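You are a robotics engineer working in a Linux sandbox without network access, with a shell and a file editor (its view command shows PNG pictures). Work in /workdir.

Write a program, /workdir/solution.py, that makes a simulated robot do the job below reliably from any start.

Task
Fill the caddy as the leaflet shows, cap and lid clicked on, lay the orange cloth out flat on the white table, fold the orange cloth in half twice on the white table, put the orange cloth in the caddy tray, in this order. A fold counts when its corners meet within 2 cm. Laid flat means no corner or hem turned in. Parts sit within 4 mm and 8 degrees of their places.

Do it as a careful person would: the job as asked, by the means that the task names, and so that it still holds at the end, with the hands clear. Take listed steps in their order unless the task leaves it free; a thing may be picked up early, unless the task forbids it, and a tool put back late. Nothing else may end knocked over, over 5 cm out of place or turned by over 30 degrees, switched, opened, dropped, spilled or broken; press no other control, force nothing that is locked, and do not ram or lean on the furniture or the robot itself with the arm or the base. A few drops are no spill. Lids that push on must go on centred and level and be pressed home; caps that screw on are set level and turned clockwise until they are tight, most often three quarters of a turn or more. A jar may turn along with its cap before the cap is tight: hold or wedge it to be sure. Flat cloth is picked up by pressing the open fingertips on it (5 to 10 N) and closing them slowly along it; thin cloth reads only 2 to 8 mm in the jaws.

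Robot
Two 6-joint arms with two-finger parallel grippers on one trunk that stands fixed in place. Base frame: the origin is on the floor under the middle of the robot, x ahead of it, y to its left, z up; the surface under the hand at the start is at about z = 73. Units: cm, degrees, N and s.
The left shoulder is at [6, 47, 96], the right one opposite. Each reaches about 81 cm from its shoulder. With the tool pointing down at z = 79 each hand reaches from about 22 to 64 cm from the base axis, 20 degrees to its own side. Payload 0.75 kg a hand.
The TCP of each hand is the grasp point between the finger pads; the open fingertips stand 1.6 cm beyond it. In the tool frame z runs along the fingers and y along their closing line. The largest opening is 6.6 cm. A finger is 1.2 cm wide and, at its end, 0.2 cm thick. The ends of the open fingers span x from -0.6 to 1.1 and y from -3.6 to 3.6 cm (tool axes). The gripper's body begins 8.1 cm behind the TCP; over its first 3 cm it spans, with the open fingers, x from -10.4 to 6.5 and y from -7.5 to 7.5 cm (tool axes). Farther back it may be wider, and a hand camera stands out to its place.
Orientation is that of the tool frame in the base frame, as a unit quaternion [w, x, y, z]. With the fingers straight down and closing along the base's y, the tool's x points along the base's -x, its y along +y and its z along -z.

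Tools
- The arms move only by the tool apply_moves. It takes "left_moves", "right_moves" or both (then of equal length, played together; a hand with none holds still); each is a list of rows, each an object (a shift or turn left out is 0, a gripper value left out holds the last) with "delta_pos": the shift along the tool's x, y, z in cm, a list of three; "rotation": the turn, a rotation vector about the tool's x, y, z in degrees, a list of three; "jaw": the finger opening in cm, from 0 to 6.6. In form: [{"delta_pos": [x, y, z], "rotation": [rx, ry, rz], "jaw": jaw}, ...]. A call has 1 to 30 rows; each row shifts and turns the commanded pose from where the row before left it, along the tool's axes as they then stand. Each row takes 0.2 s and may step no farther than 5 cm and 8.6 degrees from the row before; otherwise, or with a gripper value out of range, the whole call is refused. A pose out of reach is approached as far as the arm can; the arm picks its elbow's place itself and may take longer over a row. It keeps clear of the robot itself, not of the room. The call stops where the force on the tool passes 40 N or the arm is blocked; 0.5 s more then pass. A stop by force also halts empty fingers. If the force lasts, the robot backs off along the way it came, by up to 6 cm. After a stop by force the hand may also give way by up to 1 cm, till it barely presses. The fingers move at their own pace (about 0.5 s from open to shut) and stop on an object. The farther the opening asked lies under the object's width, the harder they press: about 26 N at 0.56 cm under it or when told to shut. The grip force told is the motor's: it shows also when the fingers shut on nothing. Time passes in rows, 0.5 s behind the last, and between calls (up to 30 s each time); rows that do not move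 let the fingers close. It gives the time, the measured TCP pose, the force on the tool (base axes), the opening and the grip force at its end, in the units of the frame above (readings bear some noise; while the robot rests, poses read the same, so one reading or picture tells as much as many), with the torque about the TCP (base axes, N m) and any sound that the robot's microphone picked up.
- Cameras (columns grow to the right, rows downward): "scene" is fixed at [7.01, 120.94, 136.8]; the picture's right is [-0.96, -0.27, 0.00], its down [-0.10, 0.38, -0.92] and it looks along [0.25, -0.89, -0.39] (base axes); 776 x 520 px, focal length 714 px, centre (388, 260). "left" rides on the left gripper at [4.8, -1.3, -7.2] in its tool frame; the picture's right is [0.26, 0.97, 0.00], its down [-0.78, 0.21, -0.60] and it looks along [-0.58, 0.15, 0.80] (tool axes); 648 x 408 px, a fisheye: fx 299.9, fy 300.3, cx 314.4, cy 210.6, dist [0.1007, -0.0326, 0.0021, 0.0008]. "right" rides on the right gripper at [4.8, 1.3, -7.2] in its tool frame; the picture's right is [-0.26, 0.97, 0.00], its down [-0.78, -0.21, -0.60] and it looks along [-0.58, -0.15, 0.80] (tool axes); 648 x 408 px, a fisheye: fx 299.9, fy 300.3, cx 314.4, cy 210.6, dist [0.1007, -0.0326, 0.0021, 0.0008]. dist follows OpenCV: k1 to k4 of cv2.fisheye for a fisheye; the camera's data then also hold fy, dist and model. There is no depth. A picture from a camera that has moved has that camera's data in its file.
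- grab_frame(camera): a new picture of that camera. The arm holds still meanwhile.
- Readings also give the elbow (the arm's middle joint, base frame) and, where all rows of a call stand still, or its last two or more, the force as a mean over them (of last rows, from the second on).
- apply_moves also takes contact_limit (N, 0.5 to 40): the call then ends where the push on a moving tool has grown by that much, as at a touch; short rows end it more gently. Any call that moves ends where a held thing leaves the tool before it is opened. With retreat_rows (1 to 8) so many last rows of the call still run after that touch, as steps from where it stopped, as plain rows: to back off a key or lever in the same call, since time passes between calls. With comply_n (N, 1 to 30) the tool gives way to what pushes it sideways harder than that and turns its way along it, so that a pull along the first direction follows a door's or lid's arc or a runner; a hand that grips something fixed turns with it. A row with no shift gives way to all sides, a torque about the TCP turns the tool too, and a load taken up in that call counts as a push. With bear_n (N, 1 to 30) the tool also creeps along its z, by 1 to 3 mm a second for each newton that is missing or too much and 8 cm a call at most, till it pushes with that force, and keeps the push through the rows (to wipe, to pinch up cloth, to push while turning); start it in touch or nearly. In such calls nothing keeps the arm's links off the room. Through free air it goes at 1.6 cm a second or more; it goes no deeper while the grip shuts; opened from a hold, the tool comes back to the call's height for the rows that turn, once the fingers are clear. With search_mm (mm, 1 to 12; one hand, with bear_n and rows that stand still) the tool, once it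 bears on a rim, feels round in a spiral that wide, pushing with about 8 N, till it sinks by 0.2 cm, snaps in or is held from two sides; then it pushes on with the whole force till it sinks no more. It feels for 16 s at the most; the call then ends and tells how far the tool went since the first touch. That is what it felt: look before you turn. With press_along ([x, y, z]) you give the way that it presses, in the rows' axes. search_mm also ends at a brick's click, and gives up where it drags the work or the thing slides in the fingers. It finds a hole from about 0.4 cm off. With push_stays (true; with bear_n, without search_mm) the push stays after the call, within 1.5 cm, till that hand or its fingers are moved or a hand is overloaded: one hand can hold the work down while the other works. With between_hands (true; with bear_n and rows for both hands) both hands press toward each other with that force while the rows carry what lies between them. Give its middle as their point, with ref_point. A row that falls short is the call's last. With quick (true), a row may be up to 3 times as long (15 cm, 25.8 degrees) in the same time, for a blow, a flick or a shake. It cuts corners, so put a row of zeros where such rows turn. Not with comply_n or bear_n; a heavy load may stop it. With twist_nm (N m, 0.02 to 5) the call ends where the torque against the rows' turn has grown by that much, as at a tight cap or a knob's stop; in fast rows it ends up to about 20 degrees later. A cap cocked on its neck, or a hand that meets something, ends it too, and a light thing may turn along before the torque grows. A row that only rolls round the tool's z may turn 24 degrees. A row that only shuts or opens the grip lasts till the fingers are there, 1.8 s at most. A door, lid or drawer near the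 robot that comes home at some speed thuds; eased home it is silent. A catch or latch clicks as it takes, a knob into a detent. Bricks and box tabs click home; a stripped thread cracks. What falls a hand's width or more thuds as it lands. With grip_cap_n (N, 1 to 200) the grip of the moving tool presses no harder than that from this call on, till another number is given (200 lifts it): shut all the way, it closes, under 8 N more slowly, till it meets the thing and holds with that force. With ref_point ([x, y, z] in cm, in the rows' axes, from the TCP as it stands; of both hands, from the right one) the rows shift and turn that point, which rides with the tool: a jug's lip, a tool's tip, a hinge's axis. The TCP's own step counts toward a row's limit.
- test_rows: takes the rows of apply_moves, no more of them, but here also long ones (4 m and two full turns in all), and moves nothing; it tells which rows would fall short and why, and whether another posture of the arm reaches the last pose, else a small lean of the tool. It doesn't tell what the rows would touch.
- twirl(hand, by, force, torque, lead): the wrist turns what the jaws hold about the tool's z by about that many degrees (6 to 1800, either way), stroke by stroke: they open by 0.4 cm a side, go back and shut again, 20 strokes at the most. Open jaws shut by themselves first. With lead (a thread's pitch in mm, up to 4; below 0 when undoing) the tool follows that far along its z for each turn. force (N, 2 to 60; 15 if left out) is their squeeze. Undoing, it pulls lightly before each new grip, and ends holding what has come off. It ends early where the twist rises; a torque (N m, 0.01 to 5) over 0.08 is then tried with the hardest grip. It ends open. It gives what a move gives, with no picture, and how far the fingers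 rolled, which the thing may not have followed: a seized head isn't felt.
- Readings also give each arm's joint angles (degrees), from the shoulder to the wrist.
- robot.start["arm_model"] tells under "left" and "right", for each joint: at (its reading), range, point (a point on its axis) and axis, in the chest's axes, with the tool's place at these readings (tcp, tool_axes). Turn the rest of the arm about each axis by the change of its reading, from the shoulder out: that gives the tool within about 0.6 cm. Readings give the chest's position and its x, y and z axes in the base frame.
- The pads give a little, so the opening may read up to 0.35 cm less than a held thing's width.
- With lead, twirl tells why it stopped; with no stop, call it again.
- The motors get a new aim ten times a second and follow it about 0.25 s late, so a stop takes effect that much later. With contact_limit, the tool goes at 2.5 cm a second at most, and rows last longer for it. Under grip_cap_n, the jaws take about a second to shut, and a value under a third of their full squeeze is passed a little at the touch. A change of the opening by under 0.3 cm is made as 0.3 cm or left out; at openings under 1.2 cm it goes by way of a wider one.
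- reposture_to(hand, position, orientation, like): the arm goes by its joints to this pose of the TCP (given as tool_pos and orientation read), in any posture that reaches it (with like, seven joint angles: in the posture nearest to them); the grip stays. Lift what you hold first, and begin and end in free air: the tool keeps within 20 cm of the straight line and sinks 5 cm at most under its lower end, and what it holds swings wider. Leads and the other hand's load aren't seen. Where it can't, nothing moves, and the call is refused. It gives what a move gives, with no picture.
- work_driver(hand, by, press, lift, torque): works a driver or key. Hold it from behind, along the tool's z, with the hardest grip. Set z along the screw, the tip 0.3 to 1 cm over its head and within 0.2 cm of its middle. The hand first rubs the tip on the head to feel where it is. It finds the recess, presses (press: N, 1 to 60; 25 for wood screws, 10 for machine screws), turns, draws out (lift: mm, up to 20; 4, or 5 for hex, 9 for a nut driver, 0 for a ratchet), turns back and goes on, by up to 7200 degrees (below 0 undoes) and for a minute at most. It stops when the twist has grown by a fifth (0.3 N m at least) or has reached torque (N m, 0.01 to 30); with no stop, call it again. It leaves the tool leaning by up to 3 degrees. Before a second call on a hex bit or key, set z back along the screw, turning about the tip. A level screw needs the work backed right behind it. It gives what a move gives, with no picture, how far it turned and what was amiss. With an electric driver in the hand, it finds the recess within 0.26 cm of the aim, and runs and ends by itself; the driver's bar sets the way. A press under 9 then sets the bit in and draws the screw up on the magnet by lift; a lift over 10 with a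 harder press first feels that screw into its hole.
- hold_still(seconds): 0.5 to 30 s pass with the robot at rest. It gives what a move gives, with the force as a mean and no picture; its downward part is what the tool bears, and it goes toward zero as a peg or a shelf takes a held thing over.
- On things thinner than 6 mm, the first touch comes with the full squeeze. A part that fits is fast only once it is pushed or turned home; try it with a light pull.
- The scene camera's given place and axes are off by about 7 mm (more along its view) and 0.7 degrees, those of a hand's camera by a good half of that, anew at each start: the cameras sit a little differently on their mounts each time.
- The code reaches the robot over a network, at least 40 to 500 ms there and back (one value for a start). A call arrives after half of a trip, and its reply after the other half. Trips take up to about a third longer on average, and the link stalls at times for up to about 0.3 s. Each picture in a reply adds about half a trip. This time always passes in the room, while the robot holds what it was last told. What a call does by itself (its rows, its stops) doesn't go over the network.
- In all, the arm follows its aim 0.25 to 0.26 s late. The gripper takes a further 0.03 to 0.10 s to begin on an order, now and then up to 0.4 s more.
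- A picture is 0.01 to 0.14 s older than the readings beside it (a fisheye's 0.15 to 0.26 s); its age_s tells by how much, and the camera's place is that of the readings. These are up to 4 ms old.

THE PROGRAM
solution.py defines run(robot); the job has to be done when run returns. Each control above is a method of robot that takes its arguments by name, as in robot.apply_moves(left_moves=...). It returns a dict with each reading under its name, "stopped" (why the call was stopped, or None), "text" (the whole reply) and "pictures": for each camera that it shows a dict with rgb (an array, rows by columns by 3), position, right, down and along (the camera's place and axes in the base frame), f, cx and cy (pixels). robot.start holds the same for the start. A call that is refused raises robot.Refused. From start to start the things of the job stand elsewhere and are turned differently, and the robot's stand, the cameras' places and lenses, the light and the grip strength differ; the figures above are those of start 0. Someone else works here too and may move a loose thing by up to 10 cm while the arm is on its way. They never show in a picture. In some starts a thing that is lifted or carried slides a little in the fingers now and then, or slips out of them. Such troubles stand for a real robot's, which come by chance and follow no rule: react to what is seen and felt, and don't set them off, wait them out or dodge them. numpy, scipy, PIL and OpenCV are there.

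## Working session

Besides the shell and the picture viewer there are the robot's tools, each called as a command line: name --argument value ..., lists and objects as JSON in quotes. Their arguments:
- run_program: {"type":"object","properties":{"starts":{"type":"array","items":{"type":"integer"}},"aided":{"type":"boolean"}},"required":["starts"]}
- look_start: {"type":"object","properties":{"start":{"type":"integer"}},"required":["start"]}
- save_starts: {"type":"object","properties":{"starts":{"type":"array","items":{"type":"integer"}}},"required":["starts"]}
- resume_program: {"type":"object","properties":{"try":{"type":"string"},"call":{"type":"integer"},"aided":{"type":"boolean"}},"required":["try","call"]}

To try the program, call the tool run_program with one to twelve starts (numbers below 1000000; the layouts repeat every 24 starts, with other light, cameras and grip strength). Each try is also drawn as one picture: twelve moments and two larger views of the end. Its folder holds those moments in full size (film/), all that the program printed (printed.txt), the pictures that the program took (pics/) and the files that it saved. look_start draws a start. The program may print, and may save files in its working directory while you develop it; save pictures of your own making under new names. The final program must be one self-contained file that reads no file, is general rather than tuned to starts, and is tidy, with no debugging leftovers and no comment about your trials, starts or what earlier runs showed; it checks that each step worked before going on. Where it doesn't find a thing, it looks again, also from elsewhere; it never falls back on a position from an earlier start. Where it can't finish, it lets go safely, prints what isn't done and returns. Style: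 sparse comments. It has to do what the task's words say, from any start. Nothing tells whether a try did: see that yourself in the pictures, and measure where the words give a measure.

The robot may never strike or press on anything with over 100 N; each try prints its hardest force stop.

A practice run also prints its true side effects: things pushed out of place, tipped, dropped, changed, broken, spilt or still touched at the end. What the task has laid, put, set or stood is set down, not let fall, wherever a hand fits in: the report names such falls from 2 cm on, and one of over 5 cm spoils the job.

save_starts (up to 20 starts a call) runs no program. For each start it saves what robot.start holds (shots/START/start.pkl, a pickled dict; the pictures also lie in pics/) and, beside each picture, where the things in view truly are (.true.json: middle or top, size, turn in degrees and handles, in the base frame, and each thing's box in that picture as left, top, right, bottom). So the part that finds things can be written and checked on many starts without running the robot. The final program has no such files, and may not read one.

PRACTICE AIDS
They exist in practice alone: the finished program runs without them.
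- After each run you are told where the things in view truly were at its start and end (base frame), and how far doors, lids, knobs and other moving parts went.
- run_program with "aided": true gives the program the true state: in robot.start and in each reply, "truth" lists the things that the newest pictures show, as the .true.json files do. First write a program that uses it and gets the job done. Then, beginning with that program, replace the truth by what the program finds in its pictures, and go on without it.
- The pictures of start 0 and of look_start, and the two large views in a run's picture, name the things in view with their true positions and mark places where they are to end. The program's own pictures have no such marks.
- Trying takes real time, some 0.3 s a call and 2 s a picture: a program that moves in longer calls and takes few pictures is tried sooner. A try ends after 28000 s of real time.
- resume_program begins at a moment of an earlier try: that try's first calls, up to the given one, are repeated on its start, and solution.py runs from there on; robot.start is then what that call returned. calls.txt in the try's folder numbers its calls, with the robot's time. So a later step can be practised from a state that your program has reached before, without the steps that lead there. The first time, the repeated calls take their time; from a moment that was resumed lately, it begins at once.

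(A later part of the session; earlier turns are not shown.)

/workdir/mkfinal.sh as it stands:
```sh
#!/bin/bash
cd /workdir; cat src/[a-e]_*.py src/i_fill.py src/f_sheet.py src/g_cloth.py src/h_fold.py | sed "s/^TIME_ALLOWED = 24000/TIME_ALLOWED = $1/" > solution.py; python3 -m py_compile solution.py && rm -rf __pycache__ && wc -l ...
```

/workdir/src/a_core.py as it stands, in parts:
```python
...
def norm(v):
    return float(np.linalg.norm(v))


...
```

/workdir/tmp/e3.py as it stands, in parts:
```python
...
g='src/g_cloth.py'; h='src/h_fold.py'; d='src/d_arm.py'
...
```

run_program --starts '[301,302,303,304,305,306,307,308,309,310,311,312]' --aided false

```text
start 301: the program ran to its end; ended at 1572 s after 789 calls; force stops 0; side effects: none; picture: runs/064_start301/film.png
truly, at the start (base frame, cm): screen spray middle [33.5, 15.2, 77.8], turned 95.0 degrees; dust brush middle [30.8, -24.8, 79.1], turned -82.0 degrees; putty tin middle [28.1, -32.8, 74.8], turned 44.0 degrees; spray cap middle [33.2, -6.1, 74.5], turned 161.0 degrees; putty lid middle [31.3, 2.9, 73.6], turned 110.0 degrees; orange cloth middle [49.4, -0.2, 74.4], its own corners [[39.1, 4.4, 73.4], [43.7, 0.2, 73.1], [54.9, -9.3, 73.1], [52.8, 4.7, 74.3]], 30% lying open; white table top [56.8, 28.0, 73.0], turned -90.0 degrees; caddy tray top [45.3, -25.0, 73.6], turned -90.0 degrees; brush stand middle [30.8, -24.8, 74.2], turned -82.0 degrees; cleaning caddy middle [48.2, -25.0, 74.8], turned -90.0 degrees; leaflet middle [75.0, -10.9, 86.3], turned -81.0 degrees
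truly, at the end (base frame, cm): screen spray middle [57.6, -19.0, 78.4], turned 8.0 degrees; dust brush middle [57.7, -25.0, 79.1], turned -77.0 degrees; putty tin middle [57.7, -30.8, 75.4], turned -56.0 degrees; spray cap middle [57.6, -19.0, 82.3], turned 157.0 degrees; putty lid middle [57.7, -30.8, 77.1], turned 98.0 degrees; orange cloth middle [46.0, -25.4, 74.2], its own corners [[40.9, -18.4, 74.7], [39.9, -17.9, 74.3], [39.7, -17.7, 73.7], [39.8, -20.4, 74.8]], 26% lying open; white table top [56.8, 28.0, 73.0], turned -90.0 degrees; caddy tray top [45.3, -25.0, 73.6], turned -90.0 degrees; green t-shirt middle [50.2, 49.2, 76.5], its own corners (two of the hem, then the upper outer ends) [[52.6, 43.1, 73.1], [47.9, 48.2, 73.1], [51.2, 59.9, 73.1], [54.0, 51.6, 73.1]], the middle of its top edge [52.3, 50.7, 80.7], 17% lying open; brush stand middle [30.8, -24.8, 74.2], turned -82.0 degrees; cleaning caddy middle [48.2, -25.0, 74.8], turned -90.0 degrees
Time ran short: the cloth is in the tray, but its corners may lie over 2 cm apart.

start 302: the program ran to its end; ended at 1534 s after 1046 calls; force stops 0; side effects: none; picture: runs/064_start302/film.png
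truly, at the start (base frame, cm): screen spray middle [31.9, -19.6, 77.8], turned -31.0 degrees; dust brush middle [31.0, -25.7, 79.1], turned -80.0 degrees; putty tin middle [28.5, -33.4, 74.8], turned 37.0 degrees; spray cap middle [34.3, -1.8, 74.5], turned -115.0 degrees; putty lid middle [29.2, -9.1, 73.6], turned 106.0 degrees; orange cloth middle [47.6, -1.9, 74.8], its own corners [[37.0, 0.9, 73.5], [41.5, -3.6, 73.1], [55.2, -8.8, 73.1], [48.1, 4.7, 74.6]], 24% lying open; white table top [56.8, 28.0, 73.0], turned -90.0 degrees; caddy tray top [45.3, -25.0, 73.6], turned -90.0 degrees; brush stand middle [31.0, -25.7, 74.2], turned -80.0 degrees; cleaning caddy middle [48.2, -25.0, 74.8], turned -90.0 degrees
truly, at the end (base frame, cm): screen spray middle [57.7, -19.0, 78.4], turned -115.0 degrees; dust brush middle [57.7, -25.0, 79.1], turned -71.0 degrees; putty tin middle [57.6, -30.8, 75.4], turned -62.0 degrees; spray cap middle [57.7, -19.0, 82.3], turned -120.0 degrees; putty lid middle [57.6, -30.8, 77.1], turned 129.0 degrees; orange cloth middle [43.8, 5.1, 73.5], its own corners [[29.7, 10.0, 73.2], [49.9, -6.8, 73.3], [51.3, -8.3, 73.4], [54.0, 18.9, 73.1]], 58% lying open; white table top [56.8, 28.0, 73.0], turned -90.0 degrees; caddy tray top [45.3, -25.0, 73.6], turned -90.0 degrees; green t-shirt middle [50.2, 49.1, 76.5], its own corners (two of the hem, then the upper outer ends) [[52.6, 43.1, 73.1], [47.9, 48.2, 73.1], [51.2, 59.9, 73.1], [54.1, 51.6, 73.1]], the middle of its top edge [52.4, 50.7, 80.7], 17% lying open; brush stand middle [30.9, -25.8, 74.2], turned -80.0 degrees; cleaning caddy middle [48.2, -25.0, 74.8], turned -90.0 degrees
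Not done: the cloth does not lie folded in the tray (time ran out before the cloth lay flat).

start 303: the program ran to its end; ended at 1455 s after 757 calls; force stops 0; side effects: none; picture: runs/064_start303/film.png
truly, at the start (base frame, cm): screen spray middle [40.4, -16.3, 77.8], turned 6.0 degrees; dust brush middle [30.9, -31.3, 79.1], turned -92.0 degrees; putty tin middle [30.6, -39.9, 74.8], turned 81.0 degrees; spray cap middle [28.1, -20.2, 74.5], turned -26.0 degrees; putty lid middle [28.9, 4.0, 73.6], turned 49.0 degrees; orange cloth middle [55.9, -7.6, 74.7], its own corners [[46.1, -4.2, 73.7], [50.8, -7.4, 73.1], [62.3, -15.6, 73.1], [56.8, -2.9, 74.8]], 23% lying open; white table top [56.8, 23.0, 73.0], turned -90.0 degrees; caddy tray top [45.3, -30.0, 73.6], turned -90.0 degrees; brush stand middle [30.9, -31.3, 74.2], turned -92.0 degrees; cleaning caddy middle [48.2, -30.0, 74.8], turned -90.0 degrees; leaflet middle [77.1, -20.3, 86.3], turned -94.0 degrees
truly, at the end (base frame, cm): screen spray middle [57.7, -24.0, 78.4], turned -85.0 degrees; dust brush middle [57.7, -30.0, 79.1], turned -99.0 degrees; putty tin middle [57.6, -35.8, 75.4], turned -33.0 degrees; spray cap middle [57.7, -24.0, 82.3], turned -75.0 degrees; putty lid middle [57.6, -35.8, 77.1], turned 28.0 degrees; orange cloth middle [41.9, -1.5, 73.3], its own corners [[51.6, 14.6, 73.1], [52.0, -11.6, 73.9], [33.0, -18.3, 73.1], [26.3, 7.6, 73.1]], 87% lying open; caddy tray top [45.3, -30.0, 73.6], turned -90.0 degrees; brush stand middle [31.0, -31.3, 74.2], turned -92.0 degrees; green t-shirt middle [50.2, 44.1, 76.5], its own corners (two of the hem, then the upper outer ends) [[52.6, 38.1, 73.1], [47.9, 43.2, 73.1], [51.2, 54.9, 73.1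], [54.1, 46.6, 73.1]], the middle of its top edge [52.4, 45.7, 80.7], 17% lying open; cleaning caddy middle [48.2, -30.0, 74.8], turned -90.0 degrees
Not done: the cloth does not lie folded in the tray (time ran out before the cloth lay flat).

start 304: the program ran to its end; ended at 954 s after 518 calls; force stops 0; side effects: none; picture: runs/064_start304/film.png
truly, at the start (base frame, cm): screen spray middle [39.3, -8.4, 77.8], turned 169.0 degrees; dust brush middle [29.3, -40.8, 79.1], turned -86.0 degrees; putty tin middle [28.6, -49.4, 74.8], turned 105.0 degrees; spray cap middle [35.4, -26.9, 74.5], turned -126.0 degrees; putty lid middle [33.4, -14.6, 73.6], turned 94.0 degrees; orange cloth middle [52.8, -12.6, 74.7], its own corners [[43.6, -7.6, 73.1], [46.2, -14.8, 73.1], [59.7, -20.9, 73.1], [50.9, -5.0, 73.1]], 25% lying open; white table top [56.8, 13.0, 73.0], turned -90.0 degrees; caddy tray top [45.3, -40.0, 73.6], turned -90.0 degrees; cleaning caddy middle [48.2, -40.0, 74.8], turned -90.0 degrees; brush stand middle [29.3, -40.8, 74.2], turned -86.0 degrees; leaflet middle [74.4, -22.7, 86.3], turned -92.0 degrees
truly, at the end (base frame, cm): screen spray middle [57.9, -33.9, 78.4], turned 65.0 degrees; dust brush middle [58.0, -39.9, 79.1], turned 18.0 degrees; putty tin middle [57.9, -45.7, 75.4], turned 1.0 degrees; spray cap middle [57.9, -33.9, 82.3], turned -109.0 degrees; putty lid middle [57.9, -45.7, 77.1], turned -37.0 degrees; orange cloth middle [47.2, -39.2, 74.2], its own corners [[42.9, -30.8, 74.1], [41.8, -32.3, 74.1], [40.7, -33.9, 74.3], [42.4, -30.9, 73.8]], 26% lying open; white table top [56.8, 13.0, 73.0], turned -90.0 degrees; caddy tray top [45.6, -39.8, 73.6], turned -91.0 degrees; brush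 stand middle [29.2, -40.9, 74.2], turned -85.0 degrees; cleaning caddy middle [48.5, -39.8, 74.8], turned -91.0 degrees; green t-shirt middle [50.4, 34.4, 76.4], its own corners (two of the hem, then the upper outer ends) [[52.4, 28.0, 73.1], [47.9, 33.4, 73.1], [51.3, 45.3, 73.1], [54.1, 36.6, 73.1]], the middle of its top edge [53.0, 35.8, 80.5], 17% lying open

start 305: the program ran to its end; ended at 1603 s after 818 calls; force stops 2, the hardest at 53 N; side effects: none; picture: runs/064_start305/film.png
truly, at the start (base frame, cm): screen spray middle [35.5, 5.0, 77.8], turned 71.0 degrees; dust brush middle [30.3, -19.3, 79.1], turned -77.0 degrees; putty tin middle [29.9, -28.9, 74.8], turned -161.0 degrees; spray cap middle [34.7, 15.0, 74.5], turned 107.0 degrees; putty lid middle [33.6, -2.0, 73.6], turned 162.0 degrees; orange cloth middle [51.4, 8.1, 74.5], its own corners [[43.4, 16.3, 73.6], [45.6, 10.0, 73.0], [54.4, -1.9, 73.1], [63.0, 13.5, 75.6]], 33% lying open; white table top [56.8, 33.0, 73.0], turned -90.0 degrees; caddy tray top [45.3, -20.0, 73.6], turned -90.0 degrees; brush stand middle [30.3, -19.3, 74.2], turned -77.0 degrees; cleaning caddy middle [48.2, -20.0, 74.8], turned -90.0 degrees; leaflet middle [76.3, -1.2, 86.3], turned -96.0 degrees; green t-shirt middle [50.2, 54.1, 76.5], its own corners (two of the hem, then the upper outer ends) [[52.6, 48.1, 73.1], [47.9, 53.2, 73.1], [51.2, 64.9, 73.1], [54.1, 56.6, 73.1]], the middle of its top edge [52.4, 55.7, 80.7], 17% lying open
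truly, at the end (base frame, cm): screen spray middle [58.4, -16.1, 78.4], turned 58.0 degrees; dust brush middle [57.9, -22.1, 79.1], turned -84.0 degrees; putty tin middle [57.4, -27.9, 75.4], turned 90.0 degrees; spray cap middle [58.4, -16.1, 82.3], turned 27.0 degrees; putty lid middle [57.4, -27.9, 77.1], turned 128.0 degrees; orange cloth middle [34.5, 5.1, 73.3], its own corners [[32.0, 20.0, 73.1], [34.3, 19.6, 73.1], [24.6, -5.6, 73.9], [25.3, -3.7, 73.9]], 48% lying open; white table top [56.8, 33.0, 73.0], turned -90.0 degrees; caddy tray top [45.6, -21.1, 73.6], turned -95.0 degrees; green t-shirt middle [50.2, 54.1, 76.5], its own corners (two of the hem, then the upper outer ends) [[52.6, 48.1, 73.1], [47.9, 53.2, 73.1], [51.2, 64.9, 73.1], [54.1, 56.6, 73.1]], the middle of its top edge [52.4, 55.7, 80.7], 17% lying open; brush stand middle [30.5, -19.2, 74.2], turned -77.0 degrees; cleaning caddy middle [48.5, -21.4, 74.8], turned -95.0 degrees
Not done: the cloth does not lie folded in the tray (time ran out).

start 306: the program ran to its end; ended at 1060 s after 567 calls; force stops 0; side effects: none; picture: runs/064_start306/film.png
truly, at the start (base frame, cm): screen spray middle [37.0, -21.0, 77.8], turned 5.0 degrees; dust brush middle [28.0, -32.5, 79.1], turned -91.0 degrees; putty tin middle [30.5, -47.1, 74.8], turned 9.0 degrees; spray cap middle [33.2, -14.2, 74.5], turned -74.0 degrees; putty lid middle [36.1, -2.2, 73.6], turned -5.0 degrees; orange cloth middle [50.9, -11.1, 74.8], its own corners [[41.6, -6.4, 73.1], [44.9, -11.5, 73.1], [56.7, -19.7, 73.1], [52.3, -3.6, 73.1]], 24% lying open; white table top [56.8, 18.0, 73.0], turned -90.0 degrees; caddy tray top [45.3, -35.0, 73.6], turned -90.0 degrees; brush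 stand middle [28.0, -32.5, 74.2], turned -91.0 degrees; cleaning caddy middle [48.2, -35.0, 74.8], turned -90.0 degrees; leaflet middle [76.9, -24.4, 86.3], turned -89.0 degrees
truly, at the end (base frame, cm): screen spray middle [57.6, -29.0, 78.4], turned -82.0 degrees; dust brush middle [57.7, -35.0, 79.1], turned -22.0 degrees; putty tin middle [57.7, -40.8, 75.4], turned 150.0 degrees; spray cap middle [57.6, -29.0, 82.3], turned -71.0 degrees; putty lid middle [57.7, -40.8, 77.1], turned -29.0 degrees; orange cloth middle [45.1, -34.6, 74.3], its own corners [[43.1, -27.3, 73.9], [40.3, -27.3, 73.9], [39.9, -28.8, 75.0], [39.5, -28.3, 73.7]], 24% lying open; white table top [56.8, 18.0, 73.0], turned -90.0 degrees; caddy tray top [45.4, -35.0, 73.6], turned -90.0 degrees; brush stand middle [28.2, -32.6, 74.2], turned -91.0 degrees; green t-shirt middle [50.2, 39.1, 76.5], its own corners (two of the hem, then the upper outer ends) [[52.6, 33.1, 73.1], [47.9, 38.2, 73.1], [51.2, 49.9, 73.1], [54.1, 41.6, 73.1]], the middle of its top edge [52.4, 40.7, 80.7], 17% lying open; cleaning caddy middle [48.3, -35.0, 74.8], turned -90.0 degrees; folded green t-shirt middle [44.1, 71.7, 74.0], turned -91.0 degrees

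start 307: the program ran to its end; ended at 1533 s after 795 calls; force stops 0; side effects: none; picture: runs/064_start307/film.png
truly, at the start (base frame, cm): screen spray middle [44.4, 4.5, 77.8], turned -12.0 degrees; dust brush middle [31.7, -28.9, 79.1], turned -64.0 degrees; putty tin middle [31.7, -37.2, 74.8], turned 13.0 degrees; spray cap middle [38.5, -12.7, 74.5], turned 100.0 degrees; putty lid middle [28.3, -10.8, 73.6], turned 115.0 degrees; orange cloth middle [53.8, -1.9, 74.4], its own corners [[42.4, -0.8, 73.6], [47.5, -5.6, 73.1], [62.9, -6.4, 73.1], [63.6, 6.7, 73.2]], 31% lying open; white table top [56.8, 23.0, 73.0], turned -90.0 degrees; caddy tray top [45.3, -30.0, 73.6], turned -90.0 degrees; brush stand middle [31.7, -28.9, 74.2], turned -64.0 degrees; cleaning caddy middle [48.2, -30.0, 74.8], turned -90.0 degrees; leaflet middle [75.0, -19.2, 86.3], turned -97.0 degrees
truly, at the end (base frame, cm): screen spray middle [57.4, -24.0, 78.4], turned -103.0 degrees; dust brush middle [57.4, -30.1, 79.1], turned -62.0 degrees; putty tin middle [57.4, -35.9, 75.4], turned -115.0 degrees; spray cap middle [57.4, -24.0, 82.3], turned 108.0 degrees; putty lid middle [57.4, -35.9, 77.1], turned 32.0 degrees; orange cloth middle [46.2, -32.2, 74.3], its own corners [[40.3, -26.5, 75.3], [41.6, -25.0, 75.3], [39.8, -25.2, 73.7], [42.4, -23.9, 73.7]], 25% lying open; white table top [56.8, 23.0, 73.0], turned -90.0 degrees; caddy tray top [45.1, -30.0, 73.6], turned -90.0 degrees; brush stand middle [31.8, -28.8, 74.2], turned -65.0 degrees; green t-shirt middle [50.2, 44.1, 76.5], its own corners (two of the hem, then the upper outer ends) [[52.6, 38.1, 73.1], [47.9, 43.2, 73.1], [51.2, 54.9, 73.1], [54.1, 46.6, 73.1]], the middle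 of its top edge [52.4, 45.7, 80.7], 17% lying open; cleaning caddy middle [48.0, -30.0, 74.8], turned -90.0 degrees; folded green t-shirt middle [43.3, 76.2, 76.1], turned -89.0 degrees; folded green t-shirt middle [44.1, 76.7, 74.0], turned -91.0 degrees
Time ran short: the cloth is in the tray, but its corners may lie over 2 cm apart.

start 308: the program ran to its end; ended at 1020 s after 591 calls; force stops 0; side effects: none; picture: runs/064_start308/film.png
truly, at the start (base frame, cm): screen spray middle [36.9, 7.9, 77.8], turned 87.0 degrees; dust brush middle [30.9, -28.7, 79.1], turned -71.0 degrees; putty tin middle [30.4, -14.5, 74.8], turned 127.0 degrees; spray cap middle [39.5, -8.2, 74.5], turned 99.0 degrees; putty lid middle [31.6, -0.2, 73.6], turned 8.0 degrees; orange cloth middle [53.4, 1.2, 75.0], its own corners [[44.7, 5.1, 73.1], [46.6, 0.8, 73.1], [59.1, -7.9, 73.1], [51.6, 7.2, 74.5]], 23% lying open; white table top [56.8, 28.0, 73.0], turned -90.0 degrees; caddy tray top [45.3, -25.0, 73.6], turned -90.0 degrees; cleaning caddy middle [48.2, -25.0, 74.8], turned -90.0 degrees; brush stand middle [30.9, -28.7, 74.2], turned -71.0 degrees; leaflet middle [73.9, -13.9, 86.3], turned -88.0 degrees
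truly, at the end (base frame, cm): screen spray middle [57.7, -19.0, 78.4], turned -11.0 degrees; dust brush middle [57.6, -25.0, 79.1], turned -67.0 degrees; putty tin middle [57.6, -30.8, 75.4], turned 91.0 degrees; spray cap middle [57.7, -19.0, 82.3], turned 96.0 degrees; putty lid middle [57.6, -30.8, 77.1], turned 26.0 degrees; orange cloth middle [45.7, -23.5, 74.0], its own corners [[37.5, -19.8, 74.4], [40.2, -16.4, 73.7], [40.1, -16.2, 74.0], [40.9, -16.0, 75.1]], 28% lying open; white table top [56.8, 28.0, 73.0], turned -90.0 degrees; caddy tray top [45.3, -25.0, 73.6], turned -90.0 degrees; brush stand middle [31.1, -28.7, 74.2], turned -71.0 degrees; green t-shirt middle [50.2, 49.1, 76.5], its own corners (two of the hem, then the upper outer ends) [[52.6, 43.1, 73.1], [47.9, 48.2, 73.1], [51.2, 59.9, 73.1], [54.1, 51.6, 73.1]], the middle of its top edge [52.4, 50.7, 80.7], 17% lying open; cleaning caddy middle [48.2, -25.0, 74.8], turned -90.0 degrees
Time ran short: the cloth is in the tray, but its corners may lie over 2 cm apart.

start 309: the program ran to its end; ended at 1441 s after 812 calls; force stops 0; side effects: none; picture: runs/064_start309/film.png
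truly, at the start (base frame, cm): screen spray middle [34.6, -0.1, 77.8], turned -84.0 degrees; dust brush middle [33.3, -26.4, 79.1], turned -104.0 degrees; putty tin middle [34.8, -40.8, 74.8], turned -117.0 degrees; spray cap middle [32.5, -12.5, 74.5], turned 121.0 degrees; putty lid middle [43.0, -12.1, 73.6], turned 110.0 degrees; orange cloth middle [60.8, -4.2, 74.8], its own corners [[52.2, 2.0, 73.1], [57.0, -2.6, 73.1], [68.1, -11.3, 74.8], [60.5, 4.2, 73.1]], 22% lying open; white table top [61.8, 23.0, 73.0], turned -90.0 degrees; caddy tray top [50.3, -30.0, 73.6], turned -90.0 degrees; brush stand middle [33.3, -26.4, 74.2], turned -104.0 degrees; cleaning caddy middle [53.2, -30.0, 74.8], turned -90.0 degrees
truly, at the end (base frame, cm): screen spray middle [62.7, -24.0, 78.4], turned -174.0 degrees; dust brush middle [62.6, -30.0, 79.1], turned -99.0 degrees; putty tin middle [62.7, -35.7, 75.4], turned -46.0 degrees; spray cap middle [62.7, -24.0, 82.3], turned 128.0 degrees; putty lid middle [62.7, -35.7, 77.1], turned 97.0 degrees; orange cloth middle [46.3, 18.4, 73.6], its own corners [[41.2, 25.7, 74.6], [43.5, 25.3, 74.3], [41.5, 26.0, 73.3], [42.1, 26.3, 73.2]], 25% lying open; white table top [61.8, 23.0, 73.0], turned -90.0 degrees; caddy tray top [50.3, -30.0, 73.6], turned -90.0 degrees; brush stand middle [33.4, -26.4, 74.2], turned -104.0 degrees; green t-shirt middle [55.3, 44.2, 76.4], its own corners (two of the hem, then the upper outer ends) [[57.6, 38.1, 73.1], [52.9, 43.2, 73.1], [56.2, 55.1, 73.1], [59.0, 46.6, 73.1]], the middle of its top edge [57.9, 45.8, 80.4], 17% lying open; cleaning caddy middle [53.2, -30.0, 74.8], turned -90.0 degrees; folded green t-shirt middle [48.2, 76.2, 76.1], turned -89.0 degrees
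Not done: the cloth does not lie folded in the tray (time ran out before the cloth lay evenly folded in the tray).

start 310: the program ran to its end; ended at 1356 s after 733 calls; force stops 1, the hardest at 40 N; side effects: none; picture: runs/064_start310/film.png
truly, at the start (base frame, cm): screen spray middle [38.9, -14.0, 77.8], turned -39.0 degrees; dust brush middle [28.3, -30.2, 79.1], turned -83.0 degrees; putty tin middle [30.3, -37.1, 74.8], turned -62.0 degrees; spray cap middle [30.3, -13.9, 74.5], turned 170.0 degrees; putty lid middle [30.3, -0.8, 73.6], turned 64.0 degrees; orange cloth middle [53.2, -6.6, 74.6], its own corners [[45.8, 2.7, 74.2], [46.0, -6.4, 73.2], [54.4, -17.5, 73.1], [55.4, -1.9, 74.5]], 29% lying open; white table top [56.8, 23.0, 73.0], turned -90.0 degrees; caddy tray top [45.3, -30.0, 73.6], turned -90.0 degrees; cleaning caddy middle [48.2, -30.0, 74.8], turned -90.0 degrees; brush stand middle [28.3, -30.2, 74.2], turned -83.0 degrees; leaflet middle [71.9, -20.5, 86.3], turned -90.0 degrees
truly, at the end (base frame, cm): screen spray middle [57.7, -24.0, 78.4], turned -126.0 degrees; dust brush middle [57.7, -30.0, 79.1], turned -21.0 degrees; putty tin middle [57.7, -35.8, 75.4], turned 167.0 degrees; spray cap middle [57.7, -24.0, 82.3], turned 178.0 degrees; putty lid middle [57.7, -35.8, 77.1], turned 38.0 degrees; orange cloth middle [45.6, 6.1, 73.6], its own corners [[44.2, -11.0, 73.1], [35.8, 5.8, 73.2], [47.0, 24.4, 73.1], [38.6, 5.2, 73.9]], 34% lying open; white table top [56.8, 23.0, 73.0], turned -90.0 degrees; caddy tray top [45.3, -30.0, 73.6], turned -90.0 degrees; brush stand middle [28.5, -30.1, 74.2], turned -83.0 degrees; green t-shirt middle [50.2, 44.1, 76.5], its own corners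 (two of the hem, then the upper outer ends) [[52.6, 38.1, 73.1], [47.9, 43.2, 73.1], [51.2, 54.9, 73.1], [54.1, 46.6, 73.1]], the middle of its top edge [52.4, 45.7, 80.7], 17% lying open; cleaning caddy middle [48.2, -30.0, 74.8], turned -90.0 degrees; folded green t-shirt middle [43.3, 76.2, 76.1], turned -89.0 degrees; folded green t-shirt middle [44.1, 76.7, 74.0], turned -91.0 degrees
Not done: the cloth does not lie folded in the tray (time ran out before the cloth lay flat).

start 311: the program ran to its end; ended at 1470 s after 703 calls; force stops 1, the hardest at 44 N; side effects: none; picture: runs/064_start311/film.png
truly, at the start (base frame, cm): screen spray middle [29.9, -13.8, 77.8], turned -46.0 degrees; dust brush middle [30.6, -21.6, 79.1], turned -102.0 degrees; putty tin middle [28.4, -33.3, 74.8], turned 168.0 degrees; spray cap middle [39.7, -10.9, 74.5], turned 118.0 degrees; putty lid middle [33.1, -5.5, 73.6], turned -82.0 degrees; orange cloth middle [53.1, -2.2, 74.7], its own corners [[43.8, 1.3, 74.4], [48.6, -3.4, 73.1], [61.2, -8.1, 73.1], [53.9, 6.0, 73.1]], 22% lying open; white table top [56.8, 28.0, 73.0], turned -90.0 degrees; caddy tray top [45.3, -25.0, 73.6], turned -90.0 degrees; cleaning caddy middle [48.2, -25.0, 74.8], turned -90.0 degrees; brush stand middle [30.6, -21.6, 74.2], turned -102.0 degrees; leaflet middle [72.6, -11.2, 86.3], turned -90.0 degrees
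truly, at the end (base frame, cm): screen spray middle [57.6, -19.0, 78.4], turned -138.0 degrees; dust brush middle [57.6, -25.0, 79.1], turned -110.0 degrees; putty tin middle [57.7, -30.8, 75.4], turned 55.0 degrees; spray cap middle [57.6, -19.0, 82.3], turned 115.0 degrees; putty lid middle [57.7, -30.8, 77.1], turned -48.0 degrees; orange cloth middle [46.6, -24.6, 74.2], its own corners [[42.4, -17.2, 73.7], [40.5, -17.3, 74.8], [39.6, -17.0, 75.1], [42.8, -19.1, 75.0]], 27% lying open; white table top [56.8, 28.0, 73.0], turned -90.0 degrees; caddy tray top [45.4, -25.0, 73.6], turned -90.0 degrees; green t-shirt middle [50.2, 49.1, 76.5], its own corners (two of the hem, then the upper outer ends) [[52.6, 43.1, 73.1], [47.9, 48.2, 73.1], [51.2, 59.9, 73.1], [54.1, 51.6, 73.1]], the middle of its top edge [52.4, 50.7, 80.7], 17% lying open; brush stand middle [30.7, -21.6, 74.2], turned -102.0 degrees; cleaning caddy middle [48.3, -25.0, 74.8], turned -90.0 degrees
Time ran short: the cloth is in the tray, but its corners may lie over 2 cm apart.

start 312: the program ran to its end; ended at 1555 s after 869 calls; force stops 1, the hardest at 40 N; side effects: none; picture: runs/064_start312/film.png
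truly, at the start (base frame, cm): screen spray middle [31.5, -15.2, 77.8], turned 131.0 degrees; dust brush middle [28.4, -21.0, 79.1], turned -84.0 degrees; putty tin middle [28.5, -33.4, 74.8], turned -22.0 degrees; spray cap middle [34.3, 11.9, 74.5], turned 134.0 degrees; putty lid middle [36.2, -3.2, 73.6], turned 49.0 degrees; orange cloth middle [53.6, 0.9, 74.7], its own corners [[44.5, 8.3, 74.0], [47.2, 2.6, 73.1], [54.4, -11.3, 73.1], [58.9, 3.6, 75.0]], 30% lying open; white table top [56.8, 28.0, 73.0], turned -90.0 degrees; caddy tray top [45.3, -25.0, 73.6], turned -90.0 degrees; cleaning caddy middle [48.2, -25.0, 74.8], turned -90.0 degrees; brush stand middle [28.4, -21.0, 74.2], turned -84.0 degrees
truly, at the end (base frame, cm): screen spray middle [57.6, -19.0, 78.4], turned 41.0 degrees; dust brush middle [57.7, -25.0, 79.1], turned -88.0 degrees; putty tin middle [57.6, -30.7, 75.4], turned 62.0 degrees; spray cap middle [57.6, -19.0, 82.3], turned 140.0 degrees; putty lid middle [57.6, -30.7, 77.1], turned 27.0 degrees; orange cloth middle [35.9, 17.2, 73.5], its own corners [[28.9, 23.8, 73.1], [30.1, 24.1, 74.2], [28.9, 22.0, 75.0], [30.4, 24.0, 73.4]], 25% lying open; white table top [56.8, 28.0, 73.0], turned -90.0 degrees; caddy tray top [45.3, -25.0, 73.6], turned -90.0 degrees; green t-shirt middle [50.2, 49.1, 76.5], its own corners (two of the hem, then the upper outer ends) [[52.6, 43.1, 73.1], [47.9, 48.2, 73.1], [51.2, 59.9, 73.1], [54.1, 51.6, 73.1]], the middle of its top edge [52.4, 50.7, 80.7], 17% lying open; brush stand middle [28.4, -21.1, 74.2], turned -84.0 degrees; cleaning caddy middle [48.2, -25.0, 74.8], turned -90.0 degrees
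Not done: the cloth does not lie folded in the tray (time ran out).
```

```bash
cd /workdir; python - <<'E'
import numpy as np
C={301:[[40.9,-18.4,74.7],[39.9,-17.9,74.3],[39.7,-17.7,73.7],[39.8,-20.4,74.8]],304:[[42.9,-30.8,74.1],[41.8,-32.3,74.1],[40.7,-33.9,74.3],[42.4,-30.9,73.8]],306:[[43.1,-27.3,73.9],[40.3,-27.3,73.9],[39.9,-28.8,75.0],[39.5,-28.3,73.7]],307:[[40.3,-26.5,75.3],[41.6,-25.0,75.3],[39.8,-25.2,73.7],[42.4,-23.9,73.7]],308:[[37.5,-19.8,74.4],[40.2,-16.4,73.7],[40.1,-16.2,74.0],[40.9,-16.0,75.1]],311:[[42.4,-17.2,73.7],[40.5,-17.3,74.8],[39.6,-17.0,75.1],[42.8,-19.1,75.0]],309:[[41.2,25.7,74.6],[43.5,25.3,74.3],[41.5,26.0,73.3],[42.1,26.3,73.2]],312:[[28.9,23.8,73.1],[30.1,24.1,74.2],[28.9,22.0,75.0],[30.4,24.0,73.4]]}
for k,c in C.items():
    c=np.array(c); d=np.linalg.norm(c[:,None]-c,axis=2); print(k,round(d.max(),1),'from mean',np.linalg.norm(c-c.mean(0),axis=1).max().round(1))
E
ls runs/064_start304 | head; ls runs/064_start304/pics | tail -3; tail -5 runs/064_start304/calls.txt | cut -c1-200
```

```text
301 2.9 from mean 1.9
304 3.8 from mean 2.3
306 3.7 from mean 2.5
307 3.7 from mean 2.0
308 5.1 from mean 3.5
311 3.8 from mean 2.1
309 2.4 from mean 1.6
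312 3.0 from mean 1.9
calls.txt
film
film.png
pics
printed.txt
solution.py
569_right.png
571_right.json
571_right.png
514 948.6 s apply_moves
515 948.7 s grab_frame
516 951.3 s apply_moves
517 951.4 s grab_frame
518 953.9 s apply_moves
```

View /workdir/runs/064_start304/film.png

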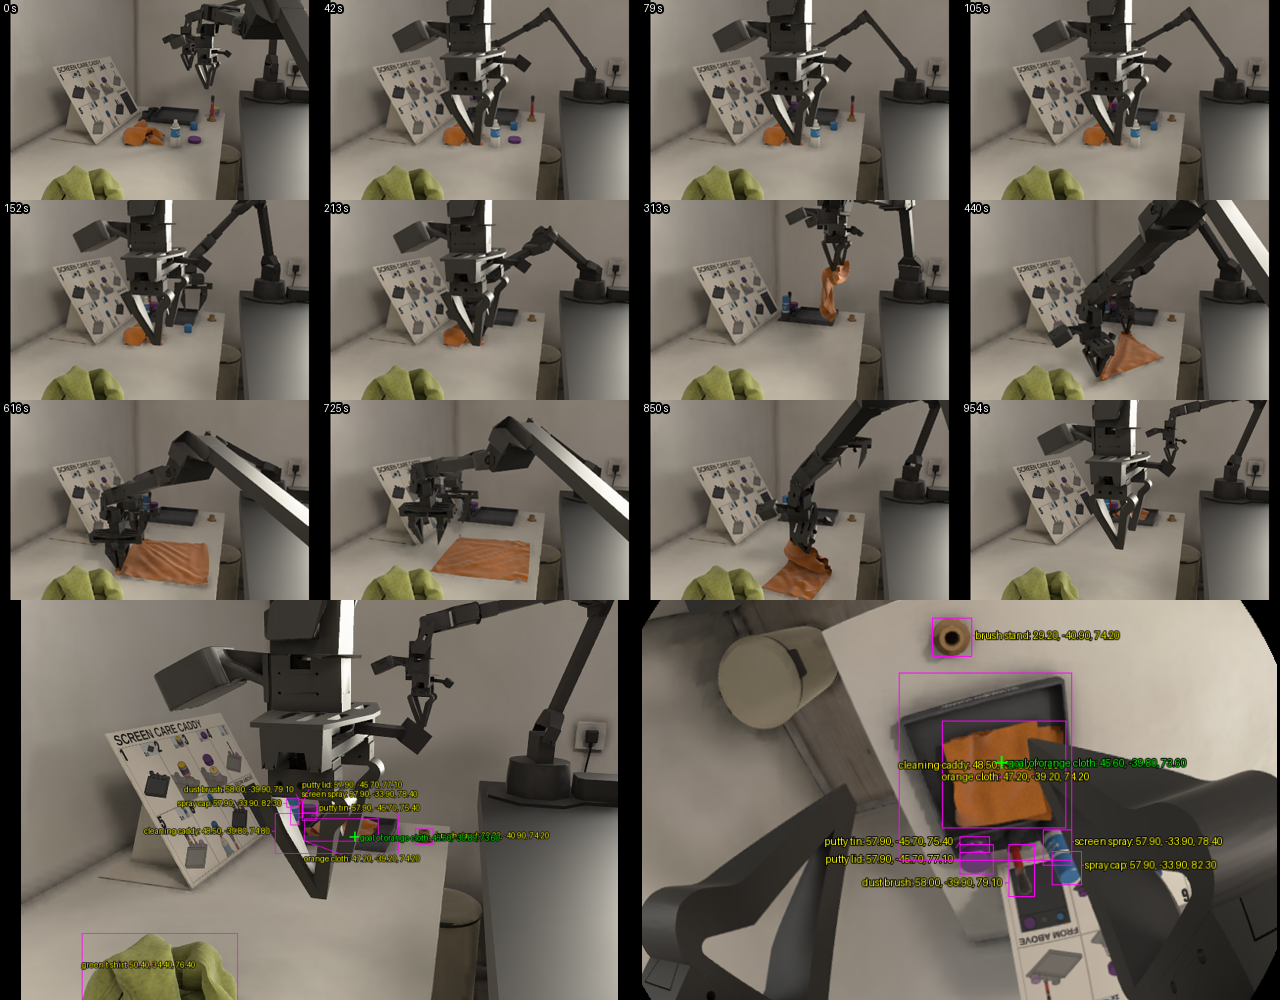

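```bash
cd /workdir; ./mkfinal.sh 24000; diff solution.py tested_5400.py; diff tested_5400.py runs/064_start304/solution.py && echo "tested copy matches the run"; grep -n -i "trial\|debug\|truth\|open(\|pickle\|imwrite\|imread\|earlier\|start [0-9]" solution.py | cut -c1-140; grep -n "print(" solution.py | cut -c1-150; python -c "
import runpy; g=runpy.run_path('solution.py'); print(callable(g['run']), g['TIME_ALLOWED'])"
```

```text
2312 solution.py
14c14
< TIME_ALLOWED = 24000  # seconds of real time
---
> TIME_ALLOWED = 5400  # seconds of real time
tested copy matches the run
1096:        trial, least = best, max(best[2] + 0.1, 0.55)
1098:            trial = self.part.fit(view, *trial[:2], [0.3, 0.1, 0.5, 1, 5, 0.1], axes(q), bands)
1099:            if trial[2] > least:
1100:                best, least = trial, trial[2]
1490:    """The cloth's outline. Each later group of views overrides the earlier ones where it sees."""
2277:            print('Time ran short: the cloth is in the tray, but its corners may lie over 2 cm apart.')
2310:        print('Not done: %s (%s).' % (' and '.join(undone), trouble))
True 24000
```

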